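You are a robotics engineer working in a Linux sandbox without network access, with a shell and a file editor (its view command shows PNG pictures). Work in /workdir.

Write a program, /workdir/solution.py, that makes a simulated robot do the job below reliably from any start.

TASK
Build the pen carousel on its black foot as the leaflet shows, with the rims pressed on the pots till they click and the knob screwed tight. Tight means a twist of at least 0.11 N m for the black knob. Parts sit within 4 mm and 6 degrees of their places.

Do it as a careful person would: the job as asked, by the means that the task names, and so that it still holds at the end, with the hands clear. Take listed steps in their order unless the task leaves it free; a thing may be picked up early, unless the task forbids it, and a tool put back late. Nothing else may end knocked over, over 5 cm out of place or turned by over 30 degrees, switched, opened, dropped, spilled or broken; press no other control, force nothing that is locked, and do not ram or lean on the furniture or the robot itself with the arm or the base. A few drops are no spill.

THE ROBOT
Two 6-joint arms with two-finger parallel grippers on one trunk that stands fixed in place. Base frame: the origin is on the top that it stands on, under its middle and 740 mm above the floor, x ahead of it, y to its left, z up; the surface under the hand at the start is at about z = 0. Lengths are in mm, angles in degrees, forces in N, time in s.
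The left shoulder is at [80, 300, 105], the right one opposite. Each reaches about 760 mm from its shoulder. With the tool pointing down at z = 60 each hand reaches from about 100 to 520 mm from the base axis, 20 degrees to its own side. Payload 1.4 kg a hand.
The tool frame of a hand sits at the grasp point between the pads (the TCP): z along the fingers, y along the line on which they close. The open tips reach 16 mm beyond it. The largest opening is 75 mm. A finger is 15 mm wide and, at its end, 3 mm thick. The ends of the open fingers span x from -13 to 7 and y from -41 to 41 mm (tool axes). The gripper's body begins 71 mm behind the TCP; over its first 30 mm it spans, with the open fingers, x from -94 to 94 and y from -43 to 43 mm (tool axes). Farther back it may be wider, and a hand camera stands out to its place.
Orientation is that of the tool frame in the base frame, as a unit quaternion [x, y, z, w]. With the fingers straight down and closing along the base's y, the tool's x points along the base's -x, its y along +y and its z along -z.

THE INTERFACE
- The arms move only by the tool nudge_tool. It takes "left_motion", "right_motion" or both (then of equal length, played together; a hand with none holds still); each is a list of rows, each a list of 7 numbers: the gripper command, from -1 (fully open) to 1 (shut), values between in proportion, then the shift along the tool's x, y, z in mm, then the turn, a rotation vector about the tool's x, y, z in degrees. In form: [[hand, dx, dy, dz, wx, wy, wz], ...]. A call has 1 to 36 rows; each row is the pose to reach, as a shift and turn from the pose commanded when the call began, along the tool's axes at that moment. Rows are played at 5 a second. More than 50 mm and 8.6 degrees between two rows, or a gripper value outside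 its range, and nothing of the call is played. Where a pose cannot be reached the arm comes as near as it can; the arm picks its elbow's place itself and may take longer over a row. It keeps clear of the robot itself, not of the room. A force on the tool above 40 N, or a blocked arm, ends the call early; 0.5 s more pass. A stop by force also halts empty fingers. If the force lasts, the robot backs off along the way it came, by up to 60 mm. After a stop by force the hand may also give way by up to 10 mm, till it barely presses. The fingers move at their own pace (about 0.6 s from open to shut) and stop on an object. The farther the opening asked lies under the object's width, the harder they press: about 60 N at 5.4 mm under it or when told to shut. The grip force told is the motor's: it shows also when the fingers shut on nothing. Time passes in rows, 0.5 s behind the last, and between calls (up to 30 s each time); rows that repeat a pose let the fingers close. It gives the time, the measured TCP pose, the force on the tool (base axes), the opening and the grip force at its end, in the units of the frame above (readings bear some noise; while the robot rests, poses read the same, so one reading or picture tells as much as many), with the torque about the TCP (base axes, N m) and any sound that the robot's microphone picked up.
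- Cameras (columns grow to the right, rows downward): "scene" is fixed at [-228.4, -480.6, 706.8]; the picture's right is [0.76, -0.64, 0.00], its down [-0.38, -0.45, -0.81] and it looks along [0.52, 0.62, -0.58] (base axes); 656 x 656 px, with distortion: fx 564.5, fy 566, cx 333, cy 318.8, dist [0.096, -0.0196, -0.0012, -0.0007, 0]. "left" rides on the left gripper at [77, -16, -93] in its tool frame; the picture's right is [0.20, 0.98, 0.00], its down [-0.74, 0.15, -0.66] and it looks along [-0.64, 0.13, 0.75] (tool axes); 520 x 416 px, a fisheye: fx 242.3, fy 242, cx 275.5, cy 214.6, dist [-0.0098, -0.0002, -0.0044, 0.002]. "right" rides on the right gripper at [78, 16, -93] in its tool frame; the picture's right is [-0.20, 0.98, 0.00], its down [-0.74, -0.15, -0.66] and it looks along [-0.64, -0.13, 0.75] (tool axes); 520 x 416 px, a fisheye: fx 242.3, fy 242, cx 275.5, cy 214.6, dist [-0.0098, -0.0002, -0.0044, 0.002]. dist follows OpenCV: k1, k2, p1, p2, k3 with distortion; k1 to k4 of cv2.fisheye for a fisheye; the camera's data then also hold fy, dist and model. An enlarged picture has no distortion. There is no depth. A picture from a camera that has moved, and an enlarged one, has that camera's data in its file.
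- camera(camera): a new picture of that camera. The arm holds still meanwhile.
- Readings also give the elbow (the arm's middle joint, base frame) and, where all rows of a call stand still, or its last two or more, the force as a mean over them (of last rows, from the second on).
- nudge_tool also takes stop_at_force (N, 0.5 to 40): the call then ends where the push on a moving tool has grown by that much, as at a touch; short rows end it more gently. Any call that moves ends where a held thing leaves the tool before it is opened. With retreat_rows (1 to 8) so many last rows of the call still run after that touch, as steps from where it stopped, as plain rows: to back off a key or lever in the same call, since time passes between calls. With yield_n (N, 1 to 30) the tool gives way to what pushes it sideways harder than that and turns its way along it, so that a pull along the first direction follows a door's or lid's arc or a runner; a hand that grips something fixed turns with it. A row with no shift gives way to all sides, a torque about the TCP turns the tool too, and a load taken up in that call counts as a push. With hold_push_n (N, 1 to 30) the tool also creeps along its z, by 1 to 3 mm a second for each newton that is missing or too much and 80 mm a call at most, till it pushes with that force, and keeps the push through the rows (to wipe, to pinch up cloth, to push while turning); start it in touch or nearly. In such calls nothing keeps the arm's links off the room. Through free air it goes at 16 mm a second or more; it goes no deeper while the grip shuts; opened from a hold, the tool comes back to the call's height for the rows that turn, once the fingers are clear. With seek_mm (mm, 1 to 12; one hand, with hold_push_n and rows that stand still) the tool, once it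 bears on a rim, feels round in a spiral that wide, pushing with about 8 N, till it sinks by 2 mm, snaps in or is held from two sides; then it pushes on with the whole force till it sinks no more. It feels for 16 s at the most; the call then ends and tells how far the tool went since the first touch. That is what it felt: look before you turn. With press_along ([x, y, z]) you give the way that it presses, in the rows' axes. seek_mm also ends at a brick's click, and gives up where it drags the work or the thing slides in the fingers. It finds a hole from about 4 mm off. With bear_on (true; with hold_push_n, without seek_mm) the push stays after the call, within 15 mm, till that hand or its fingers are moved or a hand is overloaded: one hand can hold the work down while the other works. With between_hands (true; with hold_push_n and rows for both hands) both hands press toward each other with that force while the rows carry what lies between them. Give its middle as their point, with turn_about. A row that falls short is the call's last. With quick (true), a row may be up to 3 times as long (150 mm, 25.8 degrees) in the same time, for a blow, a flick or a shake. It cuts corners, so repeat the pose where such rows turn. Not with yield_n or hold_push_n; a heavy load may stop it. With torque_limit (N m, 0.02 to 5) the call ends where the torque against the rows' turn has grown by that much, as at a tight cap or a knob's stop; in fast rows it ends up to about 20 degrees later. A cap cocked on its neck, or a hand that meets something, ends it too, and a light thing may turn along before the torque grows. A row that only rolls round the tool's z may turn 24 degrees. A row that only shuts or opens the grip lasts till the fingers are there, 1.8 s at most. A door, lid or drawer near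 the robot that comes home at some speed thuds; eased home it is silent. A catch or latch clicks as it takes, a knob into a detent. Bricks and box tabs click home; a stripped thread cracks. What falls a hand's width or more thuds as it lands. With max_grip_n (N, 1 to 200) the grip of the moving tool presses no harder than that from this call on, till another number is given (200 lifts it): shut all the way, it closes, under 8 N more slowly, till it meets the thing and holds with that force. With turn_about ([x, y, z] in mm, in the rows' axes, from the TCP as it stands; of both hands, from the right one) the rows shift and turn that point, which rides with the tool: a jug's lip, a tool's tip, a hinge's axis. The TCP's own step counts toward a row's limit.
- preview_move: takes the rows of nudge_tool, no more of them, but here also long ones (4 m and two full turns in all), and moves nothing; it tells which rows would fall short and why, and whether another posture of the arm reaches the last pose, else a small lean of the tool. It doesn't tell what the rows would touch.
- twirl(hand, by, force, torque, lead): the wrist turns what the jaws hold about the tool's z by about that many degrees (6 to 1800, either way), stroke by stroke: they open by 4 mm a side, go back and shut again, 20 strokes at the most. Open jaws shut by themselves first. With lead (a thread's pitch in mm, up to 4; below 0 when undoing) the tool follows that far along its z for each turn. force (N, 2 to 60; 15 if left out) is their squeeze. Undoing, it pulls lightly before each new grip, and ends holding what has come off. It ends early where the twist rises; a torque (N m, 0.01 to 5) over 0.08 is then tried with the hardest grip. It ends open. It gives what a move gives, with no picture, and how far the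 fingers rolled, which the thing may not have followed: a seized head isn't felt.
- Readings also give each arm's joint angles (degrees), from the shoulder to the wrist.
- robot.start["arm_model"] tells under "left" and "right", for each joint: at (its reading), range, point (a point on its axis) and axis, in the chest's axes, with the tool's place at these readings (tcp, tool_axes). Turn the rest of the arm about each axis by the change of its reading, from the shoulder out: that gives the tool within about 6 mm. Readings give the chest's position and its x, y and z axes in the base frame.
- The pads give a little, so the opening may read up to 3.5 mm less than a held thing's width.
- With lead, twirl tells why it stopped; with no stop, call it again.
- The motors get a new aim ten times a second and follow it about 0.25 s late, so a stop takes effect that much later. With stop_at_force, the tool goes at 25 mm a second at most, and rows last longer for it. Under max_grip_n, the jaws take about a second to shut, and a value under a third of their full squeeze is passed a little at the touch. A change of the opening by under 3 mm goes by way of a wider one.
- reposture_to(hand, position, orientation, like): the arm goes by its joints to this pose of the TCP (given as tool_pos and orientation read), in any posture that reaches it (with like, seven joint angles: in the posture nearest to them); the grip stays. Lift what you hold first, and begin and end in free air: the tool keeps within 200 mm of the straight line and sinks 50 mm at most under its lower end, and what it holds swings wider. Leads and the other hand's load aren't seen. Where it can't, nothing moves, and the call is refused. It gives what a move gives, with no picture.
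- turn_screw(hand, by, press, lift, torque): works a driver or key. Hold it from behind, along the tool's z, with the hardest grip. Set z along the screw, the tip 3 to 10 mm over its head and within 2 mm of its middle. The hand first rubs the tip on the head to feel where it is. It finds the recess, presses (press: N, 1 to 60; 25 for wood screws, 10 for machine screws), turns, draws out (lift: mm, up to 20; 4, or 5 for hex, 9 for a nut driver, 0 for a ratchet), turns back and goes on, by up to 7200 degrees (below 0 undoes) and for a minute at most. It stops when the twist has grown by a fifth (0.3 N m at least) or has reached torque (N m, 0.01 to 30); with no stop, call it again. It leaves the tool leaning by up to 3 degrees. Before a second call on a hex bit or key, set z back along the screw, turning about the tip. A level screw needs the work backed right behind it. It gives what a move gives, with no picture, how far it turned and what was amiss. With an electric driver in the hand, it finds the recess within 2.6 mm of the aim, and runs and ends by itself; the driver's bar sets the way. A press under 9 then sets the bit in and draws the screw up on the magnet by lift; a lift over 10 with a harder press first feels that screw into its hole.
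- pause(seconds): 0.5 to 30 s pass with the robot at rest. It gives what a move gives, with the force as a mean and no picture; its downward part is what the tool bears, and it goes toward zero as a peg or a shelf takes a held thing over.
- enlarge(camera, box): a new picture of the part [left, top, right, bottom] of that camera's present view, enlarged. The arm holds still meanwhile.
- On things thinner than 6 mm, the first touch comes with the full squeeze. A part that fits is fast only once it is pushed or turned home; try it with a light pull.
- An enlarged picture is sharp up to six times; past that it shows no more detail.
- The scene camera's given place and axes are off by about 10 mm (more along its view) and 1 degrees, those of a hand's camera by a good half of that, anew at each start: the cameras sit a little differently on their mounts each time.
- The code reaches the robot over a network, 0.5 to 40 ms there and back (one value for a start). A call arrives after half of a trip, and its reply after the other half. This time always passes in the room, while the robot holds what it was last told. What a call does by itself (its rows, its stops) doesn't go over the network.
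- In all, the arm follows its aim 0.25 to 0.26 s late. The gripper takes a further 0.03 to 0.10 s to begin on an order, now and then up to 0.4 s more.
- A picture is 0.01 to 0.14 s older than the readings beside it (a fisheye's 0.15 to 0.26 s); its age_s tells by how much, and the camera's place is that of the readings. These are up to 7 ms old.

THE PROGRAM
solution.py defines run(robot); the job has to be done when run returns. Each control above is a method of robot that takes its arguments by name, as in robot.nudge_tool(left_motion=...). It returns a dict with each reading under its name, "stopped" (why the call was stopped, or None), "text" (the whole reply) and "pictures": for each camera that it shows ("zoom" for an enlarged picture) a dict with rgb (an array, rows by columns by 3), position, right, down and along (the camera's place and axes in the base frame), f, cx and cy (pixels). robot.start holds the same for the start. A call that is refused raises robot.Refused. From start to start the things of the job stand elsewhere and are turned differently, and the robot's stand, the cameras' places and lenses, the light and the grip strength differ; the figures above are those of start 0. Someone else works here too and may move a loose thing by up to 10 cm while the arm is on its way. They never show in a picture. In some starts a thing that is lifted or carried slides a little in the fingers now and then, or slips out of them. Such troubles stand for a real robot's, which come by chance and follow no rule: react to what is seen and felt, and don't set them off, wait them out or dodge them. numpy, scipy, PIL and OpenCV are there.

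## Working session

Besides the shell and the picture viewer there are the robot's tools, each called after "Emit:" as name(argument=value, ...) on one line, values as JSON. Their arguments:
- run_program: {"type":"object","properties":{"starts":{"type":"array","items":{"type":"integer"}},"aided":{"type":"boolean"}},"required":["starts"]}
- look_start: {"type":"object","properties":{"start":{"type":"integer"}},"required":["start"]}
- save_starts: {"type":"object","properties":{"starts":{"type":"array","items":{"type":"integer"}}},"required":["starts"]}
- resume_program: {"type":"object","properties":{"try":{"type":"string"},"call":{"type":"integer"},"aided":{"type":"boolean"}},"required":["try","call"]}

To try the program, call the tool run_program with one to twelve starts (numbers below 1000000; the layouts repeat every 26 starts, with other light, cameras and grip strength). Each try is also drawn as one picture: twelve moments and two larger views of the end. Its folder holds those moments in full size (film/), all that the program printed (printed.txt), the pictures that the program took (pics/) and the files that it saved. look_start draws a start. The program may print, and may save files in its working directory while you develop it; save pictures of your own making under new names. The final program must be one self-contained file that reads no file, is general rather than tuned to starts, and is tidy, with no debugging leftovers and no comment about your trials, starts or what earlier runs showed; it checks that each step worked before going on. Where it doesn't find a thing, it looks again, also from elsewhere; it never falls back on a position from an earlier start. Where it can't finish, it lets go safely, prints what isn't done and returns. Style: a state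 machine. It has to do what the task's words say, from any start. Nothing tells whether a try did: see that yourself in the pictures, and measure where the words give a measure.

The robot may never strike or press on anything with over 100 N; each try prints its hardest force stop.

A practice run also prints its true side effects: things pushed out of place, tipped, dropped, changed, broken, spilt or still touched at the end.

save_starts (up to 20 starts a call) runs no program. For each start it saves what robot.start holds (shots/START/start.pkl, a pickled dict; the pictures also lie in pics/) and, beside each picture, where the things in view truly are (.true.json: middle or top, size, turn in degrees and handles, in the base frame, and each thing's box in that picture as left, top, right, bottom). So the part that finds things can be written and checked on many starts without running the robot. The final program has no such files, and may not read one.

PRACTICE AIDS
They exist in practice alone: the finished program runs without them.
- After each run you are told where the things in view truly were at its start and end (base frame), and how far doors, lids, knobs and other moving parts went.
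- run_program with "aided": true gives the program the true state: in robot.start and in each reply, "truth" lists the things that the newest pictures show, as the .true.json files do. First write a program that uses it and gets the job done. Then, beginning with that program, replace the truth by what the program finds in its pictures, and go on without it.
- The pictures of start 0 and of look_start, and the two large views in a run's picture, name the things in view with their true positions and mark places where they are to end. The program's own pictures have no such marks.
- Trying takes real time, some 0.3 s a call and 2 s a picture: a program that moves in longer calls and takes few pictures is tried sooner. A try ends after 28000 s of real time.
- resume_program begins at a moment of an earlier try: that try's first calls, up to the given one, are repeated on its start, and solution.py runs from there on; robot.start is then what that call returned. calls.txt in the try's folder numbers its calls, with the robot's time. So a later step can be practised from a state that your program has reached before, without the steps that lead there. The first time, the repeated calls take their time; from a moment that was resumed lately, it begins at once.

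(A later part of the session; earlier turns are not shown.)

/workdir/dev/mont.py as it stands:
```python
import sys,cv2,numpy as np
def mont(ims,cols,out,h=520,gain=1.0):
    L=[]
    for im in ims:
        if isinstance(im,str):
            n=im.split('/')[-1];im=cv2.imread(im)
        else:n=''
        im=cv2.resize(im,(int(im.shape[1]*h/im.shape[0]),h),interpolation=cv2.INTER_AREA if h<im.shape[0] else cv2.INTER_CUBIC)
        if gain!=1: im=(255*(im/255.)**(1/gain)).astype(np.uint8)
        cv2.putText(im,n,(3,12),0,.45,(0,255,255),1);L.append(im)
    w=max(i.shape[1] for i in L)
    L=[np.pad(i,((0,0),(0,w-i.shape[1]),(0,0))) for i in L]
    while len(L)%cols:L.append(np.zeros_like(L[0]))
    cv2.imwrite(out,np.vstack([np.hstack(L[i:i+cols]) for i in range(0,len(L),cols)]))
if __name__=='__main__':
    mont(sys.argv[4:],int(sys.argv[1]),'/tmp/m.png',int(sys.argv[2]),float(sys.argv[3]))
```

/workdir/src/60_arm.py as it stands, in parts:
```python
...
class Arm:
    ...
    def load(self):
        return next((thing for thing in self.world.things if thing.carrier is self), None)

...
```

```bash
cd /workdir && cat src/70_planner.py
```

```text
# ---------------------------------------------------------------------------------------------
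# Finding a free way
# ---------------------------------------------------------------------------------------------

HOVER = 14.0
AWKWARD = 3.0
SKEW = 15.0
HOME = np.array([0.0, 175, 245, 0, 35, 0])


def pose_stance(arm, pose):
    """A hand's pose as a stance: the pads' bearing, distance and height from the arm, swivel, tilt and roll."""
    pad = transform(pose, PAD)
    azimuth, tilt, roll = Rotation.from_matrix(pose[:3, :3] @ rot_x(180)).as_euler("ZYX", degrees=True)
    bearing = heading(pad - arm.base)
    return np.array([bearing, norm((pad - arm.base)[:2]), pad[2], wrap(azimuth - bearing - 180), tilt, roll])


def stance_pose(arm, stance):
    bearing, distance, height, swivel, tilt, roll = stance
    rotation = hand_rotation(bearing + 180 + swivel, tilt, roll)
    return make_pose(arm.base * [1, 1, 0] + rot_z(bearing) @ [distance, 0, height] - rotation @ PAD, rotation)


def stance_gap(a, b):
    """About how far the hand's farthest corner travels between stances."""
    change = abs(a - b)
    around = change[..., 0] * RAD * np.maximum((a[..., 1] + b[..., 1]) / 2, 150)
    return np.hypot(around, norm(change[..., 1:3], axis=-1)) + 1.5 * norm(change[..., 3:], axis=-1)


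def stance_line(arm, a, b, step=10):
    return [stance_pose(arm, stance) for stance in np.linspace(a, b, int(stance_gap(a, b) / step) + 2)[1:]]


def pick_pose(kind, pose, azimuth, tilt, height=0.0):
    """The hand's pose at a height over its grip on a part, which it takes by the nearer end.

    A part far out, or close to an arm's plate, is come at on a slant and taken with the edge of the pads.
    """
    back = rot_z(azimuth)[:, 0]
    end = np.clip(-5 * pose[:3, 2] @ hand_rotation(azimuth, tilt)[:, 2], -1, 1)
    pad = transform(pose, kind.middle + end * (kind.grip_height * UP - kind.middle))
    pad[2] = max(pad[2], 11)
    way = UP + 0.3 * back * (int(tilt > 42) - int(tilt < 0))
    edge = min(max(tilt - 50, 0), 3) * (1.3 * UP + 0.8 * back) + [4 * (plate_gaps(pad) < 15), 0, 0]
    return hand_pose(pad + edge + height * way, azimuth, tilt)


class Planner:
    """Keeps one arm, and what it carries, clear of everything else; `alone` has the other arm at its home."""

    CLUTTER = 22

    def __init__(self, world, arm, opening, layout, ignore=(), load=None, alone=False):
        self.arm, self.opening = arm, opening
        self.hand = hand_balls(opening, arm.side)
        self.body = slice(2 * len(FINGER_BALLS), len(self.hand))
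        if load:
            skin = transform(inverse(arm.pose) @ load.pose, load.kind.skin)
            self.hand = np.vstack([self.hand, np.c_[skin, np.full(len(skin), 1 + load.kind.radius / 25)]])
        self.columns = np.array([(0, 0, 28, 2000), (0, 0, 52, 80)] + [(*a.base[:2], 48, 130) for a in world.arms]
                                + [column for thing, pose in layout.items() if thing not in ignore
                                   for column in thing.kind.columns(pose)])
        other = world.other(arm)
        self.other = other.bulk(other.home if alone else other.pose)
        self.fence, self.sides = world.fence, world.sides

    def _gaps(self, balls, columns):
        beside = norm(balls[:, None, :2] - columns[:, :2], axis=2) - columns[:, 2]
        above = balls[:, 2:3] - columns[:, 3]
        to_columns = np.hypot(np.maximum(beside, 0), np.maximum(above, 0)).min(1)
        return np.minimum(to_columns, ball_gaps(balls[:, :3], self.other)) - balls[:, 3]

    def check(self, pose, margin=2.0):
        """The smallest gap round the arm at a pose (below 0 if it can't be there), and how awkward the pose is."""
        joints = self.arm.solve(pose, margin)
        if joints is None:
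            return -99.0, 0.0
        hand, links = np.c_[transform(pose, self.hand[:, :3]), self.hand[:, 3]], self.arm.links(joints)
        gaps = self._gaps(hand, self.columns)
        gaps[self.body] -= 2
        floor = (hand[:, 2] - hand[:, 3])[self.hand[:, 2] < -50].min()
        _, y, _, radius = np.vstack([hand, links]).T
        wall = (np.minimum(y - self.sides[0], self.sides[1] - y) - radius).min()
        gap = min(gaps.min(), self._gaps(links[4:], self.columns).min() - 5, floor, wall,
                  own_gap(joints, self.arm.side, self.opening))
        outside = ((hand[:, :2] @ self.fence[:, :2].T + self.fence[:, 2]).max(1) + hand[:, 3]).max()
        cramp = np.minimum(joints - JOINT_LOW, JOINT_HIGH - joints).min()
        return gap, float(2 * ramp(floor, self.CLUTTER + 10, self.CLUTTER - 5) + 6 * ramp(outside, 35, 125)
                          + 2 * ramp(cramp, 10, 2) ** 2)

    def cost(self, poses):
        """The cost of the worst of these poses."""
        worst = 0.0
        for pose in poses:
            gap, awkward = self.check(pose)
            if gap < 1.5:
                return math.inf
            worst = max(worst, awkward + 5 * float(ramp(gap, 18, 0)) ** 2)
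        return worst

    def grip_cost(self, kind, pose, azimuth, tilt):
        """The cost of coming down to a part on the table. A hand that leans back soon runs out of reach above it."""
        *way, above = (pick_pose(kind, pose, azimuth, tilt, height) for height in (0, 32, 16, 100))
        return self.cost(way) + 5 * (tilt < 0 and self.arm.solve(above) is None)

    def _line(self, a, b):
        """Poses from one stance to another: straight if the joints allow that, else by turning each joint evenly."""
        poses = stance_line(self.arm, a, b)
        if all(self.arm.solve(pose, 1) is not None for pose in poses):
            return poses
        start, end = (self.arm.solve(stance_pose(self.arm, stance), -90) for stance in (a, b))
        way = np.linspace(start, end, len(poses) + 1 + int(abs(end - start).max() / 6))[1:]
        return [self.arm.pose_at(joints) for joints in np.clip(way, JOINT_LOW + 1.5, JOINT_HIGH - 1.5)]

    def _line_cost(self, poses, least):
        cost = 0.0
        for pose in poses[3::4] + [pose for index, pose in enumerate(poses) if index % 4 != 3]:
            gap, awkward = self.check(pose, 1)
            if gap < least:
                return math.inf
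            cost += 0.3 * awkward + 4 * float(ramp(gap, 35, 5)) ** 2
        return cost / len(poses)

    def way(self, goal):
        """Poses that lead from where the hand is to a goal, or None."""
        ends = [pose_stance(self.arm, pose) for pose in (self.arm.pose, goal)]
        gaps = self.check(self.arm.pose, -90)[0], self.check(goal, 1)[0]
        if gaps[1] < 0:
            return None
        least = max(min(12, gaps[0] - 1, gaps[1] - 1), -5)
        nodes = [end + [0, -back, rise, 0, lean_back, 0] for end in ends for rise in (30, 70, 120, 180)
                 for back, lean_back in ((0, 0), (0, 15), (50, 0))]
        bearings = np.linspace(ends[0][0], ends[1][0], 3)
        nodes += [end * [1, 1, 1, ease, 1, 1] + [0, 0, rise, 0, lean_to * (25 - end[4]), 0] for end in ends
                  for rise in (30, 100) for ease, lean_to in ((0.5, 0), (1, 1), (0.5, 0.5))]
        nodes += [np.array([bearing, distance, height, 0, tilt, 0]) for bearing in bearings
                  for distance in (200, 300, 420) for height, tilt in ((150, 25), (230, 35), (300, 50))]
        nodes = np.array(ends + [node for node in nodes if self.check(stance_pose(self.arm, node))[0] > least])
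        costs = stance_gap(nodes[:, None], nodes) + 25
        checked = set()
        while True:
            _, before = dijkstra(costs, indices=1, return_predecessors=True)
            if before[0] < 0:
                return None
            route = [0]
            while route[-1] != 1:
                route.append(before[route[-1]])
            legs = list(zip(route, route[1:]))
            fresh = [leg for leg in legs if frozenset(leg) not in checked]
            if not fresh:
                return [self._line(nodes[a], nodes[b]) for a, b in legs]
            a, b = fresh[0]
            checked.add(frozenset((a, b)))
            costs[a, b] = costs[b, a] = costs[a, b] * (1 + self._line_cost(self._line(nodes[a], nodes[b]), least))


@dataclass
class Step:
    """Where a part goes: to `seat`, in the axes of the part of an earlier step or (None) of the table.

    It begins to engage `depth` above its seat.
    """

    kind: Kind
    after: object
    seat: np.ndarray
    depth: float
    thing: Thing | None = None
    done: bool = False

    @property
    def support(self):
        return self.after and self.after.thing

    def target(self, layout):
        return transform(layout[self.support], self.seat) if self.after else self.seat


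@dataclass
class Grasp:
    """How a part is moved: the hand's tilt and its azimuth at both ends.

    It is let go `slide` over its seat; the hand can turn the knob by `sweep` to either side.
    A fallen part is turned on the way, as the hand comes to its `new_tilt`.
    """

    cost: float
    thing: Thing = None
    arm: Arm = None
    tilt: float = 0.0
    pick_azimuth: float = 0.0
    place_azimuth: float = 0.0
    slide: float = 0.0
    sweep: float = 0.0
    pick_cost: float = math.inf
    step: Step = None
    new_tilt: float | None = None


class GraspPlanner:
    """Chooses the arm and the hand's angles for moving a part, with the parts laid out as given."""

    TILTS = (-25, -12, 0, 10, 15, 20, 25, 30, 35, 40, 45, 48, 51, 53)
    TUMBLES = [(tilt, tilt - math.copysign(turn, tilt)) for turn in (90, 80) for tilt in (-42, -33, -25, -15, 38, 47, 54)]
    SHIFTS = [(tilt, tilt) for tilt in (0, 15, -15, 30, -30, 45)]
    SWIVELS = sorted(range(-120, 121, 15), key=abs)

    def __init__(self, world, layout):
        self.world, self.layout = world, layout

    def _azimuths(self, arm, position):
        bearing = 15 * round(heading(position - arm.base) / 15)
        return [(bearing + 180 + swivel, (swivel / 90) ** 2) for swivel in self.SWIVELS]

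    def picks(self, thing, arm, tilt, limit, ignore=(), azimuths=None):
        """Yields (cost, azimuth) for the ways to pick a part up that cost less than `limit`."""
        kind, pose = thing.kind, self.layout[thing]
        planner = Planner(self.world, arm, kind.opening, self.layout, (thing, *ignore), alone=True)
        failed = [grasp for grasp in self.world.failed_grasps if grasp.thing is thing and grasp.arm is arm]
        for azimuth, cost in self._azimuths(arm, pose[:3, 3]) if azimuths is None else azimuths:
            cost += sum(2 * ramp(abs(wrap(azimuth - grasp.pick_azimuth)) + 2 * abs(tilt - grasp.tilt), 60, 0)
                        for grasp in failed)
            if cost < limit:
                cost += planner.grip_cost(kind, pose, azimuth, tilt)
                if cost < limit:
                    yield cost, azimuth

    def places(self, thing, step, arm, tilt, limit):
        """Yields (cost, azimuth, slide, sweep). The first parts slide the last way down, as the post meets the palm."""
        kind, position = thing.kind, step.target(self.layout)
        ignore = (thing, *(self.world.all(DISH) if kind is COLLAR and step.support else ()),
                  *([step.support] if kind is RIM else ()))
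        planner = Planner(self.world, arm, kind.opening, self.layout, ignore, alone=True)

        def over_seat(azimuth, height):
            return shifted(pick_pose(kind, make_pose(position), azimuth, tilt), height * UP)

        def cost_at(azimuths, heights):
            return planner.cost(over_seat(azimuth, height) for azimuth in azimuths for height in heights)

        for azimuth, cost in self._azimuths(arm, position):
            if cost >= limit:
                return
            slide = sweep = 0
            if kind in (RING, TURNTABLE) and step.support:
                slide = next((height for height in range(0, 100, 4)
                              if planner.check(over_seat(azimuth, height))[0] > 4), 100)
            cost += slide / 40 + cost_at([azimuth], np.linspace(step.depth + HOVER + 6, slide + 12 * (slide > 0), 4))
            if kind is KNOB and step.support and cost < limit:
                extra, sweep = min((cost_at(azimuth + np.linspace(-half - 3, half + 3, 7), (0, step.depth)) + 240 / half - 4, half)
                                   for half in (60, 50, 40, 25))
                cost += extra
            if cost < limit:
                yield cost, azimuth, slide, sweep

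    def best(self, thing, step, enough=0.0):
        """The cheapest way to bring a part to a step's seat; the search ends early at one that is cheap enough."""
        best = Grasp(math.inf)
        ideal = 10 if thing.kind is RIM else 28
        tilts = [tilt for tilt in self.TILTS if tilt >= 0 or not step.support]
        for tilt, arm in itertools.product(sorted(tilts, key=lambda tilt: abs(tilt - ideal)), self.world.arms):
            base = ((tilt - ideal) / 25) ** 2 + norm(step.target(self.layout) - arm.base) / 1500
            picks = sorted(self.picks(thing, arm, tilt, best.cost - base))
            places = list(self.places(thing, step, arm, tilt, best.cost - base - picks[0][0])) if picks else []
            for (pick, start), (place, end, slide, sweep) in itertools.product(picks, places):
                cost = base + pick + place + (thing.kind is TURNTABLE) * abs(wrap(end - start, 120)) / 5
                if cost < best.cost:
                    best = Grasp(cost, thing, arm, tilt, start, end, slide, sweep, pick, step)
            if best.pick_cost < enough:
                break
        return best

    def choose(self, step, things, enough):
        """The grasp for a step. Of like parts, those near the foot go first, as they get harder to reach."""
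        grasps = []
        for thing in sorted(things, key=lambda thing: norm(self.layout[thing][:3, 3] - self.world.foot.position)):
            grasps.append(self.best(thing, step, enough))
            if grasps[-1].pick_cost < AWKWARD:
                return grasps[-1]
            grasps[-1].thing = thing
        return min(grasps, key=lambda grasp: grasp.cost, default=Grasp(math.inf))

    def free_spots(self, thing):
        """Spots on the table with room for a part, the roomiest and handiest first."""
        foot = self.world.foot.position
        spots = np.array([foot * [1, 1, 0] + (x, y, 0) for x in range(-300, 301, 25) for y in range(-300, 301, 25)])
        columns = np.array([(0, 0, 60, 0), (*foot[:2], TURNTABLE.radius + 10, 0)]
                           + [(*arm.base[:2], 110, 0) for arm in self.world.arms]
                           + [(*lost.last_seen[:2, 3], 70, 0) for lost in self.world.things
                              if not lost.known and lost.last_seen is not None]
                           + [column for other, pose in self.layout.items() if other is not thing
                              for column in other.kind.columns(pose)])
        room = (cdist(spots[:, :2], columns[:, :2]) - columns[:, 2]).min(1) - thing.kind.radius
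        inside = -(spots[:, :2] @ self.world.ground[:, :2].T + self.world.ground[:, 2]).max(1) - thing.kind.radius
        arm = min(self.world.arms, key=lambda arm: norm(arm.base - foot))
        costs = abs(norm((spots - arm.base)[:, :2], axis=1) - 350) / 100 - np.minimum(room, 60) / 20 - np.minimum(inside, 30) / 30
        chosen = []
        for index in np.argsort(costs):
            if room[index] > 18 and inside[index] > 0 and all(norm(spots[index] - spot) > 40 for spot in chosen):
                chosen.append(spots[index])
        return chosen[:16]

    def set_aside(self, thing, worth):
        """The best way to move a part to a free spot, with `worth(pose)` as the further cost of having it there."""
        best, least = None, math.inf
        for spot in self.free_spots(thing):
            later = worth(make_pose(spot))
            if later < least:
                grasp = self.best(thing, Step(thing.kind, None, spot, 0), enough=1)
                if later + grasp.cost < least:
                    best, least = grasp, later + grasp.cost
                    if least - grasp.pick_cost < 2:
                        break
        return best

    def _with(self, thing, pose):
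        return GraspPlanner(self.world, {**self.layout, thing: pose})

    def _tumble_picks(self, thing, tilts):
        """The cheapest grasp on a fallen part for each arm and each pair of tilts, so that it turns the right way."""
        pose, grasps = self.layout[thing], []
        for arm, (tilt, new_tilt) in itertools.product(self.world.arms, tilts):
            ends = (0, 180) if thing.kind in TUBES or tilt == new_tilt else (0,) if tilt > 0 else (180,)
            along = [(heading(pose[:3, 2]) + end + skew, abs(skew) / 10) for end in ends for skew in (0, -SKEW, SKEW)]
            for cost, azimuth in sorted(self.picks(thing, arm, tilt, math.inf, (), along if lies(pose) else None))[:1]:
                grasps.append(Grasp(cost + (90 - abs(new_tilt - tilt)) / 10, thing, arm, tilt, azimuth, new_tilt=new_tilt))
        return sorted(grasps, key=lambda grasp: grasp.cost)

    def tumble(self, thing):
        """The best way to bring a fallen part a quarter turn nearer to upright, or to lay it where that can be done."""
        kind, best, spots = thing.kind, Grasp(math.inf), self.free_spots(thing)
        for grasp in self._tumble_picks(thing, self.TUMBLES + self.SHIFTS):
            if best.cost < math.inf and (grasp.cost > best.cost or grasp.tilt == grasp.new_tilt):
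                continue
            held = hand_rotation(grasp.pick_azimuth, grasp.tilt).T @ self.layout[thing][:3, :3]
            planner = Planner(self.world, grasp.arm, kind.opening, self.layout, (thing,), alone=True)
            places = []
            for spot in spots:
                for azimuth, cost in self._azimuths(grasp.arm, spot):
                    pose = kind.at_rest(spot, hand_rotation(azimuth, grasp.new_tilt) @ held)
                    cost += planner.grip_cost(kind, pose, azimuth, grasp.new_tilt)
                    places.append((grasp.cost + cost, azimuth, spot, pose))
            for cost, azimuth, spot, pose in sorted(places, key=lambda place: place[0])[:40]:
                if cost < best.cost and lean(pose) > 45:
                    further = self._with(thing, pose)._tumble_picks(thing, self.TUMBLES)
                    cost += further[0].cost + 5 if further else math.inf
                if cost < best.cost:
                    best = replace(grasp, cost=cost, place_azimuth=azimuth, step=Step(kind, None, spot, 0))
        return best

    def make_room(self, things):
        """A way to set aside the nearest neighbour of parts that no hand can get at, or None."""
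        def gap(place):
            return min(norm((place - thing.middle)[:2]) for thing in things)

        neighbours = [other for other in self.world.standing() if other not in things and other.kind is not TURNTABLE]
        for other in sorted(neighbours, key=lambda other: gap(other.position) - other.kind.height):
            if gap(other.position) < 150:
                grasp = self.set_aside(other, lambda pose: 0 if gap(pose[:3, 3]) > 160 else math.inf)
                if grasp:
                    return grasp
        return None

    def can_pick(self, thing, ignore=()):
        return any(next(self.picks(thing, arm, tilt, math.inf, ignore), None)
                   for tilt, arm in itertools.product(self.TILTS, self.world.arms))


def forecast(world, steps):
    """Plays the open steps through in thought. Yields each with its grasp and the layout at its turn."""
    layout = world.layout()
    loose = world.standing()
    for step in steps:
        things = [thing for thing in loose if thing.kind is step.kind]
        if step.done or not things or step.support is None:
            continue
        grasp = GraspPlanner(world, layout).choose(step, things, enough=1)
        step.thing = grasp.thing
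        yield step, grasp, layout
        loose.remove(step.thing)
        layout = {**layout, step.thing: make_pose(step.target(layout), layout[step.thing][:3, :3])}


def next_grasp(world, steps, may_clear):
    """The next move: the leaflet's next step, or first setting aside a part that would be hard to get at."""
    now = GraspPlanner(world, world.layout())
    current = next(step for step in steps if not step.done)
    for thing, pose in now.layout.items():
        grasp = now.tumble(thing) if lean(pose) > 45 else Grasp(math.inf)
        if grasp.cost < math.inf:
            return grasp
    for step, grasp, layout in forecast(world, steps) if may_clear else ():
        thing = step.thing
        reach = norm((thing.position - world.foot.position)[:2]) - thing.kind.radius
        crowds = current.kind is TURNTABLE and step is not current and thing.kind.height > 20 and reach < TURNTABLE.radius + 7
        trace("forecast", thing.kind.name, round(grasp.pick_cost, 1), crowds) if crowds or grasp.pick_cost > 1 else 0
        if not crowds and grasp.pick_cost < AWKWARD:
            continue
        if now.can_pick(thing):
            movers = [thing]
        else:
            movers = [other for other in world.standing() if other.kind not in (TURNTABLE, current.kind)
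                      and other is not thing and norm(other.position - thing.position) < 220 and now.can_pick(thing, [other])]
        for mover in movers:
            def worth(pose):
                cost = GraspPlanner(world, {**layout, mover: pose}).best(thing, step, enough=0.5).pick_cost
                return cost if cost < AWKWARD else math.inf if mover is thing else 3

            aside = now.set_aside(mover, worth)
            if aside and (crowds or aside.pick_cost < grasp.pick_cost - 1):
                return aside
    grasp = now.choose(current, [thing for thing in world.standing() if thing.kind is current.kind], enough=0)
    wanted = [thing for thing in now.layout if thing.kind is current.kind and not thing.built_in]
    return now.make_room(wanted) or grasp if grasp.cost == math.inf else grasp
```

```bash
cd /workdir && cat src/80_scout.py
```

```text
# ---------------------------------------------------------------------------------------------
# Finding the parts
# ---------------------------------------------------------------------------------------------

class Scout:
    """Looks for the parts whose places aren't known, and has each find confirmed from a second side."""

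    TILE = 150.0

    def __init__(self, world):
        self.world = world
        spots = np.array([(x, y, 0) for x in np.arange(0, 800, SPOT_STEP) for y in np.arange(-700, 701, SPOT_STEP)])
        self.spots = spots[cdist(spots, [arm.base for arm in world.arms]).min(1) < 740]
        self.mistakes, self.sought = [], set()

    def missing(self):
        return [thing for thing in self.world.things if not thing.known]

    def middle(self):
        known = self.world.known()
        return np.mean([thing.position for thing in known], 0) if known else np.array([350.0, 0, 0])

    def _occupied(self, kind, middle, but=None):
        """Whether another part is there. A part that has fallen may lie on the wide, flat ones."""
        fallen = any(thing.last_seen is not None for thing in self.world.all(kind))
        return any(norm(thing.middle - middle) < (0.5 if fallen else 0.8) * (thing.kind.radius + kind.radius)
                   for thing in self.world.known()
                   if thing is not but and not (fallen and thing.kind in (FOOT, TURNTABLE)))

    def _suspicion(self, kind, pose):
        """What a find loses in quality for not being upright, and for being like earlier ones that were wrong."""
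        return 0.05 * (lean(pose) > 45) + 0.15 * sum(
            kind is other and norm((pose - wrong)[:3, 3]) < 20 and pose[:3, 2] @ wrong[:3, 2] > 0.7
            for other, wrong in self.mistakes)

    def dismiss(self, thing):
        trace("dropped", thing.kind.name, thing.middle)
        self.mistakes.append((thing.kind, thing.pose))
        thing.forget()

    def scan(self, view, spots):
        """Takes the best candidates in a picture for the missing parts, first for those that were lost."""
        wanted = sorted(self.missing(), key=lambda thing: thing.last_seen is None)
        eye = view.camera.frame().pose
        found = [(quality - self._suspicion(kind, eye @ pose), kind, pose)
                 for kind, thing in {thing.kind: thing for thing in reversed(wanted)}.items()
                 for quality, pose in self.world.candidates(view, thing, spots)]
        for quality, kind, pose in sorted(found, key=lambda item: -item[0]):
            thing = next((thing for thing in wanted if thing.kind is kind and not thing.known), None)
            middle = transform(view.camera.frame().pose @ pose, kind.middle)
            if thing and quality > 0.45 and not self._occupied(kind, middle):
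                trace("found", kind.name, middle, round(lean(view.camera.frame().pose @ pose)), int(100 * quality))
                if not self.world.adopt(thing, view, pose):
                    thing.forget()

    def scan_tiles(self, camera, spots):
        """Goes over the spots in enlarged pictures, in their order."""
        spots = spots[camera.lens.shows(transform(inverse(camera.frame().pose), spots))]
        spots = spots[~self.world.screen(camera)(spots + 15 * UP)]
        while len(spots) and self.missing():
            near = spots[norm(spots - spots[0], axis=1) < 1.5 * self.TILE]
            inside = norm(spots - (near.mean(0) + spots[0]) / 2, axis=1) < self.TILE
            corners = (spots[inside, None] + box_corners((-40, 40), (-40, 40), (0, 60))).reshape(-1, 3)
            self.scan(camera.close_up(corners), self.spots[cdist(self.spots, spots[inside]).min(1) < 1.1 * SPOT_STEP])
            spots = spots[~inside]

    def confirm(self):
        """Drops the finds that close-ups don't bear out."""
        for thing in [thing for thing in self.world.known() if not thing.confirmed]:
            self.world.turned_over(thing)
            looks, results = self.world.close_looks(thing), []
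            while not thing.confirmed and len(results) < len(self.world.cameras):
                results.append(next(looks, None))
            refuted = not thing.confirmed and results.count(False) >= max(results.count(True), 1)
            if refuted or self._occupied(thing.kind, thing.middle, but=thing):
                self.dismiss(thing)
        self.world.draw_fence()

    def around(self, middles, radius):
        gaps = cdist(self.spots[:, :2], np.array(middles)[:, :2]).min(1)
        return self.spots[np.argsort(gaps)][:np.sum(gaps < radius)]

    def look_from(self, arm, turn, distance, height, swivel, tilt):
        """Looks with a hand's camera from a stance toward the parts, or one farther out if that isn't free."""
        world = self.world
        planner = Planner(world, arm, arm.opening, world.layout())
        bearing = heading(self.middle() - arm.base) + turn * arm.side
        for farther in (0, 40, 80, 120):
            pose = stance_pose(arm, [bearing, distance + farther, height, swivel * arm.side, tilt, 0])
            if planner.check(pose)[0] > 15 and planner.way(pose):
                arm.travel(pose)
                self.look_round(arm)
                return

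    def look_round(self, arm):
        for camera in (arm.camera, self.world.scene):
            if camera.arm or self.missing():
                view = camera.wide()
                self.world.track_all(view)
                self.scan(view, self.around([self.middle()], 450))

    def survey(self):
        """Finds the parts in the scene camera, then lets each hand look at them, which calibrates it."""
        world = self.world
        self.scan(world.scene.wide(), self.spots)
        self.scan_tiles(world.scene, self.around([self.middle()], 330 if len(world.known()) > 3 else 900))
        for arm in world.arms:
            self.look_from(arm, 8, 175, 245, 0, 35)
            self.look_from(arm, -12, 200, 215, 20, 22)
            arm.go_home()
            self.look_round(arm)
        self.confirm()

    def search(self, needed):
        """Looks for missing parts: where they were last, then all round, then from other places.

        Parts that were sought in vain before get only a glance, till one of their kind is needed.
        """
        world = self.world
        if not needed and self.sought.issuperset(self.missing()):
            self.scan(world.scene.wide(), self.around([self.middle()], 450))
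            self.confirm()
            return
        hints = [thing.last_seen[:3, 3] for thing in self.missing() if thing.last_seen is not None]
        for spots in ([self.around(hints, 140)] if hints else []) + [self.around([self.middle()], 380)]:
            for camera in world.cameras:
                if self.missing():
                    self.scan_tiles(camera, spots)
                    self.confirm()
        for arm in sorted(world.arms, key=lambda arm: norm(arm.base - self.middle())):
            far, low = min(norm(self.middle() - arm.base), 400), 140 if world.foot.known else 200
            for stance in ((0, 175, low, 0, 3), (0, 175, 235, 0, 25), (-35, 220, 235, 0, 25), (35, 220, 235, 0, 25),
                           (-25, far, 235, 45, 35), (25, far, 235, -45, 35)):
                if self.missing():
                    world.other(arm).go_home()
                    self.look_from(arm, *stance)
                    self.scan_tiles(world.scene, self.around(hints or [self.middle()], 140 if hints else 330))
                    self.confirm()
        self.sought = set(self.missing())
        if self.sought:
            self.mistakes = []
```

```bash
cd /workdir && cat src/90_builder.py
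```

```text
# ---------------------------------------------------------------------------------------------
# The job
# ---------------------------------------------------------------------------------------------

TIGHT = 0.11
THREAD = 6 * 360
State = enum.Enum("State", "START CALIBRATE SURVEY PLAN APPROACH GRIP CARRY LINE_UP INSERT PRESS TURN REGRIP "
                           "TIGHTEN RELEASE CHECK RECOVER FINISH END")


def leaflet(foot):
    """The steps of the leaflet."""
    base = Step(FOOT, None, np.zeros(3), 0, foot, done=True)
    steps, height = [], FOOT_TOP
    for kind in (RING, TURNTABLE, SLEEVE, DISH, COLLAR):
        steps.append(Step(kind, base, height * UP, POST_TOP - height))
        height += DISH_FLOOR if kind is DISH else kind.height
    pots = [Step(POT, steps[1], place + DISC_TOP * UP, SOCKET_TOP - DISC_TOP) for place in SOCKETS]
    rims = [Step(RIM, pot, (POT.height - RIM_DEPTH) * UP, RIM_DEPTH) for pot in pots]
    return steps[:2] + pots + rims + steps[2:] + [Step(KNOB, base, KNOB_SEAT * UP, POST_TOP - KNOB_SEAT)]


class Builder:
    """The state machine. Each state is a method that gives the next state; a Setback leads to RECOVER."""

    def __init__(self, robot):
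        self.robot = robot
        self.world = World(robot)
        self.scout = Scout(self.world)
        self.steps = leaflet(self.world.foot)
        self.grasp = self.arm = self.thing = self.step = None
        self.setbacks = self.retries = self.set_aside = self.screwed = 0
        self.surveyed = self.snug = False
        self.origin = None

    def run(self, state=State.START):
        while state is not State.END:
            trace("STATE", state.name, self)
            try:
                state = getattr(self, state.name.lower())()
            except (Setback, self.robot.Refused) as setback:
                print(f"Setback: {setback}")
                self.setbacks += 1
                state = State.END if state is State.FINISH else State.RECOVER if self.setbacks < 16 else State.FINISH

    # Helpers

    def gives_up(self):
        return self.setbacks >= 10 or self.set_aside >= 20

    def lacking(self, step):
        """The kind of part that has to be found before a step can be taken, if any."""
        if not self.world.foot.known:
            return FOOT
        return None if any(thing.known and not thing.built_in for thing in self.world.all(step.kind)) else step.kind

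    def over_part(self, height):
        """The hand's pose for gripping the part, raised by a height."""
        pose, azimuth = self.thing.pose, self.grasp.pick_azimuth
        if lies(pose):
            skew = wrap(heading(pose[:3, 2]) - azimuth, 180)
            azimuth += skew - np.clip(skew, -SKEW, SKEW)
        return pick_pose(self.thing.kind, pose, azimuth, self.grasp.tilt, height)

    def over_seat(self, height, turn=0.0):
        """The hand's pose that holds the part at a height over its seat, and the part's bottom in tool axes."""
        held, kind = inverse(self.arm.pose) @ self.thing.pose, self.thing.kind
        if self.grasp.new_tilt is None:
            (x, y, z), bottom = held[:3, 2:].T
            rotation = hand_rotation(self.grasp.place_azimuth + turn, math.asin(-x) / RAD, math.atan2(-y, -z) / RAD)
        else:
            rotation = hand_rotation(self.grasp.place_azimuth, self.grasp.new_tilt)
            middle = transform(held, kind.middle)
            bottom = middle + rotation[2] * ((transform(held, kind.skin) - middle) @ rotation[2]).min()
        return make_pose(self.seat() + height * UP - rotation @ bottom, rotation), bottom

    def seat(self):
        return self.step.target(self.world.layout())

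    def off_seat(self):
        return self.thing.position - self.seat()

    def turned(self):
        return wrap(heading(self.arm.pose[:3, 0]) - self.grasp.place_azimuth)

    def look_closely(self, slid=0.0):
        """Measures the part in a close-up of the hand's camera, allowing for more sliding if it isn't found."""
        view = self.arm.camera.close_up(self.thing.corners(), 15)
        for amount in (slid, 2.5) if slid else (0,):
            if amount:
                self.thing.may_have_slid(amount)
            if self.world.track(view, self.thing):
                return True
        return False

    def lower(self, height, speed):
        """Lowers the part to a height over its seat, easing it on where it catches."""
        arm = self.arm
        pose, bottom = self.over_seat(height)
        for attempt in range(4):
            if attempt > 1:
                arm.wiggle()
            played = arm.straight(pose, speed, free=False)
            arm.check_grip()
            miss = arm.miss(pose, bottom)
            trace("down", attempt, height, miss, arm.force)
            if not played or miss[2] > (-4 if attempt else -2.5) or norm(miss[:2]) > 4:
                break
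        if not played or norm(miss) > 5.5:
            raise Setback(f"the {self.thing.kind.name} meets something on its way down")

    def has_gone_in(self, height):
        """Whether the part is seen at a height over its seat. A second camera is asked before it says no."""
        world, thing = self.world, self.thing
        for camera in (self.arm.camera, world.scene, world.other(self.arm).camera):
            if camera is self.arm.camera:
                self.look_closely(slid=0.7)
                world.track_all(camera.wide(), but=thing)
            elif world.exposure(camera, thing) > 0.3:
                thing.may_have_slid()
                world.track(camera.close_up(thing.corners(), 15), thing)
            off = self.off_seat() - height * UP
            trace("off", off, lean(thing.pose))
            trace("truth", world, [thing])
            if norm(off[:2]) < 4 and off[2] < 5 and lean(thing.pose) < 10:
                return True
        return False

    def take_hold(self, squeeze):
        arm, thing, kind = self.arm, self.thing, self.thing.kind
        arm.shut(squeeze)
        if not arm.grips(kind):
            thing.lose()
            raise Setback(f"the fingers have missed the {kind.name}")
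        held, thing.way_up_evidence = inverse(arm.pose) @ thing.pose, 0.0
        axis = held[:3, 2]
        gripped = held[:3, 3] + axis * ((PAD - held[:3, 3]) @ axis)
        squared = Rotation.from_rotvec(np.cross(axis, unit(axis * [1, 0, 1]))).as_matrix()
        thing.put(make_pose(gripped * [1, 0, 1], squared) @ shifted(held, -gripped), [0.5, 0.5, 0.5, 1, 1, 0], arm)

    def look_at_load(self, slid):
        """Measures how the part sits in the fingers, and where its support is, with all the cameras that can."""
        world, thing, support = self.world, self.thing, self.step.support
        self.arm.check_grip()
        found = [self.look_closely(slid)]
        results = [world.track_all(self.arm.camera.wide(), but=thing)]
        for camera in (world.scene, world.other(self.arm).camera) if support or not any(found) else ():
            if world.exposure(camera, thing) > 0.3:
                results.append(world.track_all(camera.close_up(np.vstack([thing.corners(), (support or thing).corners()]))))
                found.append(results[-1][thing])
        trace("truth", world, [thing, support or thing])
        if not any(found):
            raise Setback(f"the {thing.kind.name} isn't seen in the fingers")
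        if support:
            self.check_foot(results)

    def may_have_swung(self, distance, angle):
        """Allows for the foot having slid and the turntable having turned."""
        self.world.foot.loosen([distance, distance, 0, 0, 0, 0])
        if self.world.turntable.built_in:
            self.world.turntable.loosen([0.1, 0.1, 0, 0.2, 0.2, angle])

    def check_foot(self, results, may_be_hidden=False):
        """Finds the foot again if none of these pictures has shown any part of the carousel in its place."""
        world = self.world
        built = [thing for thing in world.things if thing.built_in]
        answers = [result[thing] for result in results for thing in built]
        for thing in built:
            if True not in answers:
                answers.append(world.inspect(thing))
        if True in answers or (may_be_hidden and False not in answers):
            return
        self.may_have_swung(35, 15)
        view = world.scene.close_up(world.foot.position + box_corners((-160, 160), (-160, 160), (0, POST_TOP)))
        if any(world.track(view, thing) for thing in (world.turntable, world.foot) if thing.built_in):
            world.track_all(view)
        raise Setback("the foot is no longer where it was")

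    def check_loose_parts(self, *views):
        """Forgets the loose parts that are no longer where they were."""
        results = [self.world.track_all(view) for view in views]
        for thing in results[0]:
            answers = [result[thing] for result in results]
            if not thing.built_in and False in answers and True not in answers and self.world.inspect(thing) is False:
                thing.lose()
                raise Setback(f"the {thing.kind.name} is no longer where it was")
        self.check_foot(results, may_be_hidden=True)

    # States

    def start(self):
        for arm in self.world.arms:
            arm.synchronise()
            arm.asked_opening = FULL_OPENING
            start = pose_stance(arm, arm.pose)
            raised = start + [0, -30, max(0, 160 - start[2]), 0, 10, 0]
            stances = [start, raised, np.r_[raised[:2], HOME[2:]], HOME]
            poses = [pose for a, b in zip(stances, stances[1:]) for pose in stance_line(arm, a, b)]
            arm.glide([pose for pose in poses if arm.solve(pose) is not None], 38)
        return State.CALIBRATE

    def calibrate(self):
        """Has each hand's camera find its fingers, if need be against another background."""
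        for arm in self.world.arms:
            turns = iter([(-12, 0), (0, 15), (-12, -10)])
            while not self.world.find_fingers(arm):
                bearing, tilt = next(turns, (None, None))
                if bearing is None:
                    print(f"The {arm.name} camera doesn't find its fingers.")
                    return State.FINISH
                arm.straight(stance_pose(arm, HOME + [bearing * arm.side, 40, 0, 0, tilt, 0]), 38)
        return State.SURVEY

    def survey(self):
        self.scout.survey()
        self.surveyed = True
        return State.PLAN

    def plan(self):
        world, self.arm = self.world, None
        current = next((step for step in self.steps if not step.done), None)
        if current is None or self.gives_up():
            return State.FINISH
        if self.scout.missing():
            self.scout.search(needed=self.lacking(current))
        if self.lacking(current):
            raise Setback(f"the {self.lacking(current).name} isn't found")
        world.foot.built_in = True
        self.grasp = grasp = next_grasp(world, self.steps, may_clear=self.set_aside < 10)
        if grasp.cost == math.inf:
            for thing in world.all(current.kind):
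                if thing.known and not thing.built_in:
                    self.scout.dismiss(thing)
            raise Setback(f"no hand can bring the {current.kind.name} to its place")
        self.arm, self.thing, self.step, self.retries = grasp.arm, grasp.thing, grasp.step, 0
        trace("PLAN", grasp.thing.kind.name, grasp.thing.position[:2], "->", self.seat(), grasp.arm.name, grasp.tilt, grasp.pick_azimuth, grasp.place_azimuth, grasp.slide, grasp.new_tilt, round(grasp.pick_cost, 1), round(grasp.cost, 1))
        world.other(self.arm).go_home()
        return State.APPROACH

    def approach(self):
        world, arm, thing = self.world, self.arm, self.thing
        arm.asked_opening = min(thing.kind.opening, FULL_OPENING)
        planner = Planner(world, arm, arm.asked_opening, world.layout())
        lookouts = [stance_pose(arm, pose_stance(arm, self.over_part(0)) * [1, 1, 0, 1, 1, 1] + [0, -back, 125, 0, 0, 0])
                    for back in (0, 30, 60)]
        arm.travel(next((pose for pose in lookouts if planner.check(pose)[0] > 10), self.over_part(32)))
        self.check_loose_parts(arm.camera.wide(), world.scene.close_up(np.vstack([t.corners() for t in world.known()])))
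        arm.travel(self.over_part(32))
        if not (world.track_all(arm.camera.wide())[thing] or world.inspect(thing)):
            thing.lose()
            raise Setback(f"the {thing.kind.name} is no longer where it was")
        if world.turned_over(thing):
            raise Setback(f"the {thing.kind.name} is the other way up")
        arm.settle(self.over_part(32), within=2.5, height_within=4, tries=2)
        return State.GRIP

    def grip(self):
        world, arm, thing, kind = self.world, self.arm, self.thing, self.thing.kind
        arm.straight(self.over_part(0), 8, free=False)
        if not (self.look_closely() or world.inspect(thing)):
            thing.lose()
            raise Setback(f"the {kind.name} isn't between the fingers")
        if arm.settle(self.over_part(0), within=1.2, tries=3) > 3:
            raise Setback(f"the fingers don't get round the {kind.name}")
        trace("pad", transform(inverse(thing.pose) @ arm.pose, PAD))
        self.origin = thing.middle * [1, 1, 0]
        lifted = self.over_part(32)
        self.take_hold(kind.squeeze)
        arm.straight(lifted, 12, free=False)
        arm.check_grip()
        return State.CARRY

    def carry(self):
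        self.look_closely(slid=1)
        trace("truth", self.world, [self.thing])
        self.arm.check_grip()
        self.arm.travel(self.over_seat(self.step.depth + HOVER)[0])
        return State.LINE_UP

    def line_up(self):
        arm, height = self.arm, self.step.depth + 7
        within = 1.1 if self.thing.kind is POT else 0.7
        for attempt in range(4):
            self.look_at_load(0.3 if attempt else 1.0)
            miss = norm(arm.miss(*self.over_seat(height))[:2])
            if not self.step.support or (miss < within + 0.2 * (attempt + 1) and lean(self.thing.pose) < 2):
                return State.INSERT
            left = arm.settle(*self.over_seat(height), within, height_within=3)
            if attempt and miss < 2 and left < within + 0.2 * attempt:
                return State.INSERT
        raise Setback(f"the {self.thing.kind.name} doesn't come to rest over its place")

    def insert(self):
        thing, step = self.thing, self.step
        self.world.heard = ""
        last = {RIM: 2.0, KNOB: step.depth - 3}.get(thing.kind, self.grasp.slide + 1) if step.support else 1.0
        for height in [step.depth - 18] * int(step.depth - 18 > last + 8) + [last]:
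            entering = height > step.depth - 30
            self.lower(height, 4 if entering else 7)
            if entering and step.support and not self.has_gone_in(height):
                raise Setback(f"the {thing.kind.name} hasn't gone in")
        return {RIM: State.PRESS, KNOB: State.TURN}.get(thing.kind, State.RELEASE) if step.support else State.RELEASE

    def press(self):
        arm, joints = self.arm, self.arm.joints
        pose, bottom = self.over_seat(0)
        for force in (1.5, 3, 4.5, 6, 8, 10, 12):
            if "snap" in self.world.heard or norm(arm.miss(pose, bottom)) > 10:
                break
            arm.push(joints, -force * UP, bottom)
            trace("press", force, arm.miss(pose, bottom), arm.force)
        arm.relax()
        if "snap" not in self.world.heard:
            raise Setback("the rim hasn't clicked")
        return State.RELEASE

    def turn(self):
        """One stroke of running the knob down, with a light grip that cannot drag the foot about."""
        height = self.off_seat()[2] - (1.0 if self.screwed else 2.0)
        poses = [self.over_seat(height, turn)[0] for turn in np.linspace(self.turned(), -self.grasp.sweep, 25)]
        self.screwed += self.turned() + self.grasp.sweep
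        ran_free = self.arm.glide(poses, 38, free=False, torque_limit=0.08)
        self.snug = (not ran_free and height < 1.5) or self.screwed > 1.15 * THREAD
        trace("turned", self.screwed, ran_free, self.off_seat(), self.arm.torque)
        return State.REGRIP

    def regrip(self):
        world, arm, knob = self.world, self.arm, self.thing
        azimuths = self.grasp.place_azimuth + np.linspace(self.turned(), self.grasp.sweep, 25)
        knob.put(make_pose(self.step.seat + self.off_seat()[2] * UP), [0.4, 0.4, 1, 1, 1, 0], world.foot)
        arm.set_opening(KNOB.width + 12)
        if self.screwed > 1.8 * THREAD:
            raise Setback("the knob doesn't come tight")
        arm.glide([pick_pose(KNOB, knob.pose, azimuth, self.grasp.tilt) for azimuth in azimuths], 38)
        world.track_all(arm.camera.wide(), but=knob)
        arm.settle(pick_pose(KNOB, knob.pose, azimuths[-1], self.grasp.tilt), within=1.2, tries=2)
        self.take_hold(40 if self.snug else 6)
        self.look_closely(slid=0.3)
        trace("truth", world, [knob, world.foot])
        return State.TIGHTEN if self.snug else State.TURN

    def tighten(self):
        """Turns on in small steps, reading the twist from how far the soft wrist stays behind."""
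        arm, start, axis = self.arm, self.arm.pose, self.thing.position
        self.screwed += 2 * self.grasp.sweep
        twists = []
        for turn in np.arange(2, 2 * self.grasp.sweep, 2):
            pose = make_pose(axis, rot_z(-turn)) @ shifted(start, -axis)
            arm.glide([pose], 20, free=False)
            twists.append(-pose_twist(pose @ inverse(arm.pose))[5] * arm.TWIST_PER_DEGREE)
            trace("step", turn, round(twists[-1], 2), arm.torque, arm.force)
            if np.sum(np.greater(twists, 2.7 * TIGHT)) >= 2 or np.sum(np.greater(twists, 1.7 * TIGHT)) >= 12:
                arm.relax()
                self.look_closely(slid=0.3)
                if self.off_seat()[2] > 2.5:
                    raise Setback("the knob is stuck over its seat")
                return State.RELEASE
        self.snug = twists[-1] > TIGHT / 2 or self.screwed > 1.15 * THREAD
        return State.REGRIP

    def release(self):
        arm, thing, step = self.arm, self.thing, self.step
        pose = thing.pose
        arm.set_opening(thing.kind.width + 12)
        turns = thing.kind is TURNTABLE
        if step.support:
            yaw = heading((inverse(step.support.pose) @ pose)[:3, 0])
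            thing.put(make_pose(step.seat, rot_z(yaw)), [0.5, 0.5, 1, 0.7, 0.7, 4 * turns], step.support)
        else:
            thing.lay(transform(pose, thing.kind.middle), pose[:3, :3], 8 if lies(pose) else 3)
        top = max(step.depth + 12, thing.kind.height - thing.kind.grip_height + 24)
        arm.rise(max(self.seat()[2] + top - pose[2, 3], 28 + thing.kind.radius * lies(pose)), 16)
        return State.CHECK

    def check(self):
        world, thing, step = self.world, self.thing, self.step
        if step.support:
            self.may_have_swung(0.4, 2)
        if not (world.track_all(self.arm.camera.wide())[thing] or world.inspect(thing)):
            self.arm.go_home()
            if not (world.track_all(self.arm.camera.wide())[thing] or world.inspect(thing)):
                thing.lose()
                raise Setback(f"the {thing.kind.name} isn't in its place")
        trace("truth", world, [thing, world.foot])
        step.thing, step.done, thing.built_in = thing, True, step.support is not None
        self.set_aside += not thing.built_in
        self.setbacks *= not thing.built_in
        return State.PLAN

    def recover(self):
        """Tries again with what is in the fingers; after two tries it is put back, to be gripped anew."""
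        arm, thing = self.arm, self.thing
        if arm is None:
            return State.PLAN if self.surveyed else State.SURVEY
        over_seat = thing.known and norm(self.off_seat()[:2]) < 25
        if over_seat and thing.kind is KNOB and self.screwed and not thing.built_in and not self.gives_up():
            return State.REGRIP
        if thing.held and arm.grips(thing.kind) and self.retries < 5 and not self.screwed:
            self.retries += 1
            if over_seat:
                arm.rise(max(self.step.depth + HOVER - self.off_seat()[2], 5))
            if self.retries > 2 or self.gives_up():
                self.world.failed_grasps.append(self.grasp)
                self.step, self.grasp.place_azimuth = Step(thing.kind, None, self.origin, 0), self.grasp.pick_azimuth
                self.grasp.new_tilt = self.grasp.new_tilt and self.grasp.tilt
            return State.CARRY
        if thing.held:
            thing.lose()
        elif thing.known:
            self.world.failed_grasps.append(self.grasp)
        self.arm, self.screwed = None, 0
        arm.set_opening(max(arm.opening + 10, arm.asked_opening))
        arm.rise(max(125 - arm.pose[2, 3], 30))
        return State.PLAN

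    def finish(self):
        for arm in self.world.arms:
            try:
                arm.go_home()
            except Setback:
                arm.rise(60)
        if self.world.foot.built_in:
            self.may_have_swung(3, 10)
            for pot in self.world.all(POT):
                pot.loosen([1.5, 1.5, 0.5, 1, 1, 0])
            self.world.track_all(self.world.scene.close_up(self.world.foot.corners(), 40))
        for step in self.steps:
            if not step.done:
                print(f"Not done: the {step.kind.name} isn't fitted.")
            elif self.world.inspect(step.thing) is False:
                print(f"Not sure: the {step.kind.name} isn't seen in its place any more.")
        trace("truth", self.world)
        return State.END


def run(robot):
    Builder(robot).run()
```

```bash
cd /workdir && ls runs/027_start15 runs/027_start15/pics; ls runs/026_start15 | head -30; ls shots
```

```text
runs/027_start15:
pics

runs/027_start15/pics:
000_left.json
000_left.png
000_right.json
000_right.png
000_scene.json
000_scene.png
calls.txt
ck1101.pkl
ck1275.pkl
ck1449.pkl
ck1623.pkl
ck1797.pkl
ck1971.pkl
ck2145.pkl
ck2319.pkl
ck249.pkl
ck279.pkl
ck298.pkl
ck336.pkl
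ck367.pkl
ck396.pkl
ck427.pkl
ck451.pkl
ck458.pkl
ck482.pkl
ck488.pkl
ck50.pkl
ck512.pkl
ck520.pkl
ck557.pkl
ck583.pkl
ck753.pkl
ck927.pkl
film
film.png
log.pkl
0
1
10
11
12
2
3
4
5
6
7
8
9
```

Emit:
save_starts(starts=[15,41,67,93,20,21,22,23,24,25])

```text
shots/15: start.pkl, pics/000_scene.true.json, pics/000_right.true.json, pics/000_left.true.json
shots/41: start.pkl, pics/000_scene.true.json, pics/000_right.true.json, pics/000_left.true.json
shots/67: start.pkl, pics/000_scene.true.json, pics/000_right.true.json, pics/000_left.true.json
shots/93: start.pkl, pics/000_scene.true.json, pics/000_right.true.json, pics/000_left.true.json
shots/20: start.pkl, pics/000_scene.true.json, pics/000_right.true.json, pics/000_left.true.json
shots/21: start.pkl, pics/000_scene.true.json, pics/000_right.true.json, pics/000_left.true.json
shots/22: start.pkl, pics/000_scene.true.json, pics/000_right.true.json, pics/000_left.true.json
shots/23: start.pkl, pics/000_scene.true.json, pics/000_right.true.json, pics/000_left.true.json
shots/24: start.pkl, pics/000_scene.true.json, pics/000_right.true.json, pics/000_left.true.json
shots/25: start.pkl, pics/000_scene.true.json, pics/000_right.true.json, pics/000_left.true.json
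```

View /workdir/runs/027_start15/pics/000_scene.png

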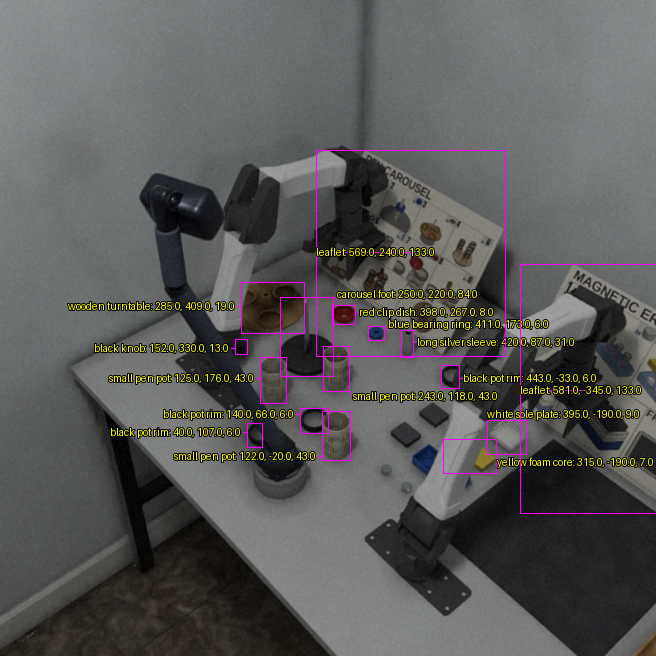

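```bash
cd /workdir && cat dev/lib.py && python3 - <<'E'
import json
for s in (15,41,67,93,20,21,22,23,24,25):
    d={}
    for c in ('scene','left','right'):
        t=json.load(open(f'shots/{s}/pics/000_{c}.true.json'))
        if s==15 and c=='scene': print(str(t)[:600])
E
```

```text
import glob,sys,json
sys.path.insert(0,'/workdir/dev')
for _f in sorted(glob.glob('/workdir/src/*.py'))+['/workdir/dev/trace.py']:exec(compile(open(_f).read(),_f,'exec'))
from mont import mont
class Fake:
    class Refused(Exception):pass
    def __init__(s,st):s.start=pickle.load(open(f'/workdir/shots/{st}/start.pkl','rb'))
def truth_of(st):
    T={}
    for c in('scene','left','right'):
        for t in json.load(open(f'/workdir/shots/{st}/pics/000_{c}.true.json'))['things']:T[(t['name'],tuple(t['centre']))]=t
    T=list(T.values())
    if not any(t['name']=='carousel foot' for t in T):T.append(dict(name='carousel foot',centre=[300,120,84],yaw=-90))
    return T
def true_world(st):
    w=World(Fake(st));T=truth_of(st)
    for t in T:
        n=TNAME.get(t['name'])
        if n:
            th=[x for x in w.things if x.kind.name==n and not x.known][0]
            th.put(make_pose([*t['centre'][:2],0],rot_z(t['yaw'] if n=='turntable' else 0)),0.1);th.seen_closely,th.seen_from=True,[UP,-UP]
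    w.draw_fence()
    for a in w.arms:a.joints=a.solve(stance_pose(a,HOME));a.command=a.joints.copy()
    return w
class Log:
    """a logged run as a robot that replays it"""
    class Refused(Exception):pass
    def __init__(s,run):
        s.run=run;s.D=pickle.load(open(f'/workdir/runs/{run}/log.pkl','rb'));s.L=s.D['log'];s.n=0
        s.start=dict(s.L[0][2]);s.start['pictures']={k:{**v,'rgb':cv2.imread(glob.glob(f'/workdir/runs/{run}/pics/000_{k}.*g')[0])[...,::-1]} for k,v in s.start['pictures'].items()}
    def reply(s,n):
        r=s.L[n][2]
        if isinstance(r,str):raise s.Refused(r)
        return {**r,'pictures':{k:{**v,'rgb':cv2.imdecode(s.D['pics'][n],1)[...,::-1]} for k,v in r['pictures'].items()}}
    def truth(s,n):return [x for x in s.L[n][2].get('truth',[]) if x['name'] in TNAME]
    def world(s,n):
        cks=sorted(int(f.split('ck')[-1][:-4]) for f in glob.glob(f'/workdir/runs/{s.run}/ck*.pkl'));ck=[c for c in cks if c<=n]
        w=load_world(s,f'/workdir/runs/{s.run}/ck{ck[-1]}.pkl')[0] if ck else World(s)
        s.pose(w,n);return w
    def pose(s,w,n):
        while isinstance(s.L[n][2],str) or 'left_tool_pos' not in s.L[n][2]:n-=1
        for a in w.arms:a.read(s.L[n][2])
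    def view(s,w,n):
        v=View(next(iter(s.reply(n)['pictures'].values())),[c for c in w.cameras if c.name==s.L[n][1]['camera']][0]);v.n=n;return v
{'time_s': 0.0, 'things': [{'name': 'blue bearing ring', 'centre': [411.0, 173.0, 6.0], 'size': [34.0, 34.0, 12.0], 'yaw': 76.0, 'tilt': 0, 'foot_top_z': [0.0, 12.0], 'box': [368, 326, 384, 340]}, {'name': 'wooden turntable', 'centre': [285.0, 409.0, 19.0], 'size': [174.0, 174.0, 38.0], 'yaw': -90.0, 'tilt': 0, 'foot_top_z': [0.0, 38.0], 'box': [241, 282, 304, 333]}, {'name': 'long silver sleeve', 'centre': [420.0, 87.0, 31.0], 'size': [21.0, 21.0, 62.0], 'yaw': 166.0, 'tilt': 0, 'foot_top_z': [0.0, 62.0], 'box': [401, 330, 413, 357]}, {'name': 'red clip dish', 'centre': [398.0, 267.0, 8.0], '
```

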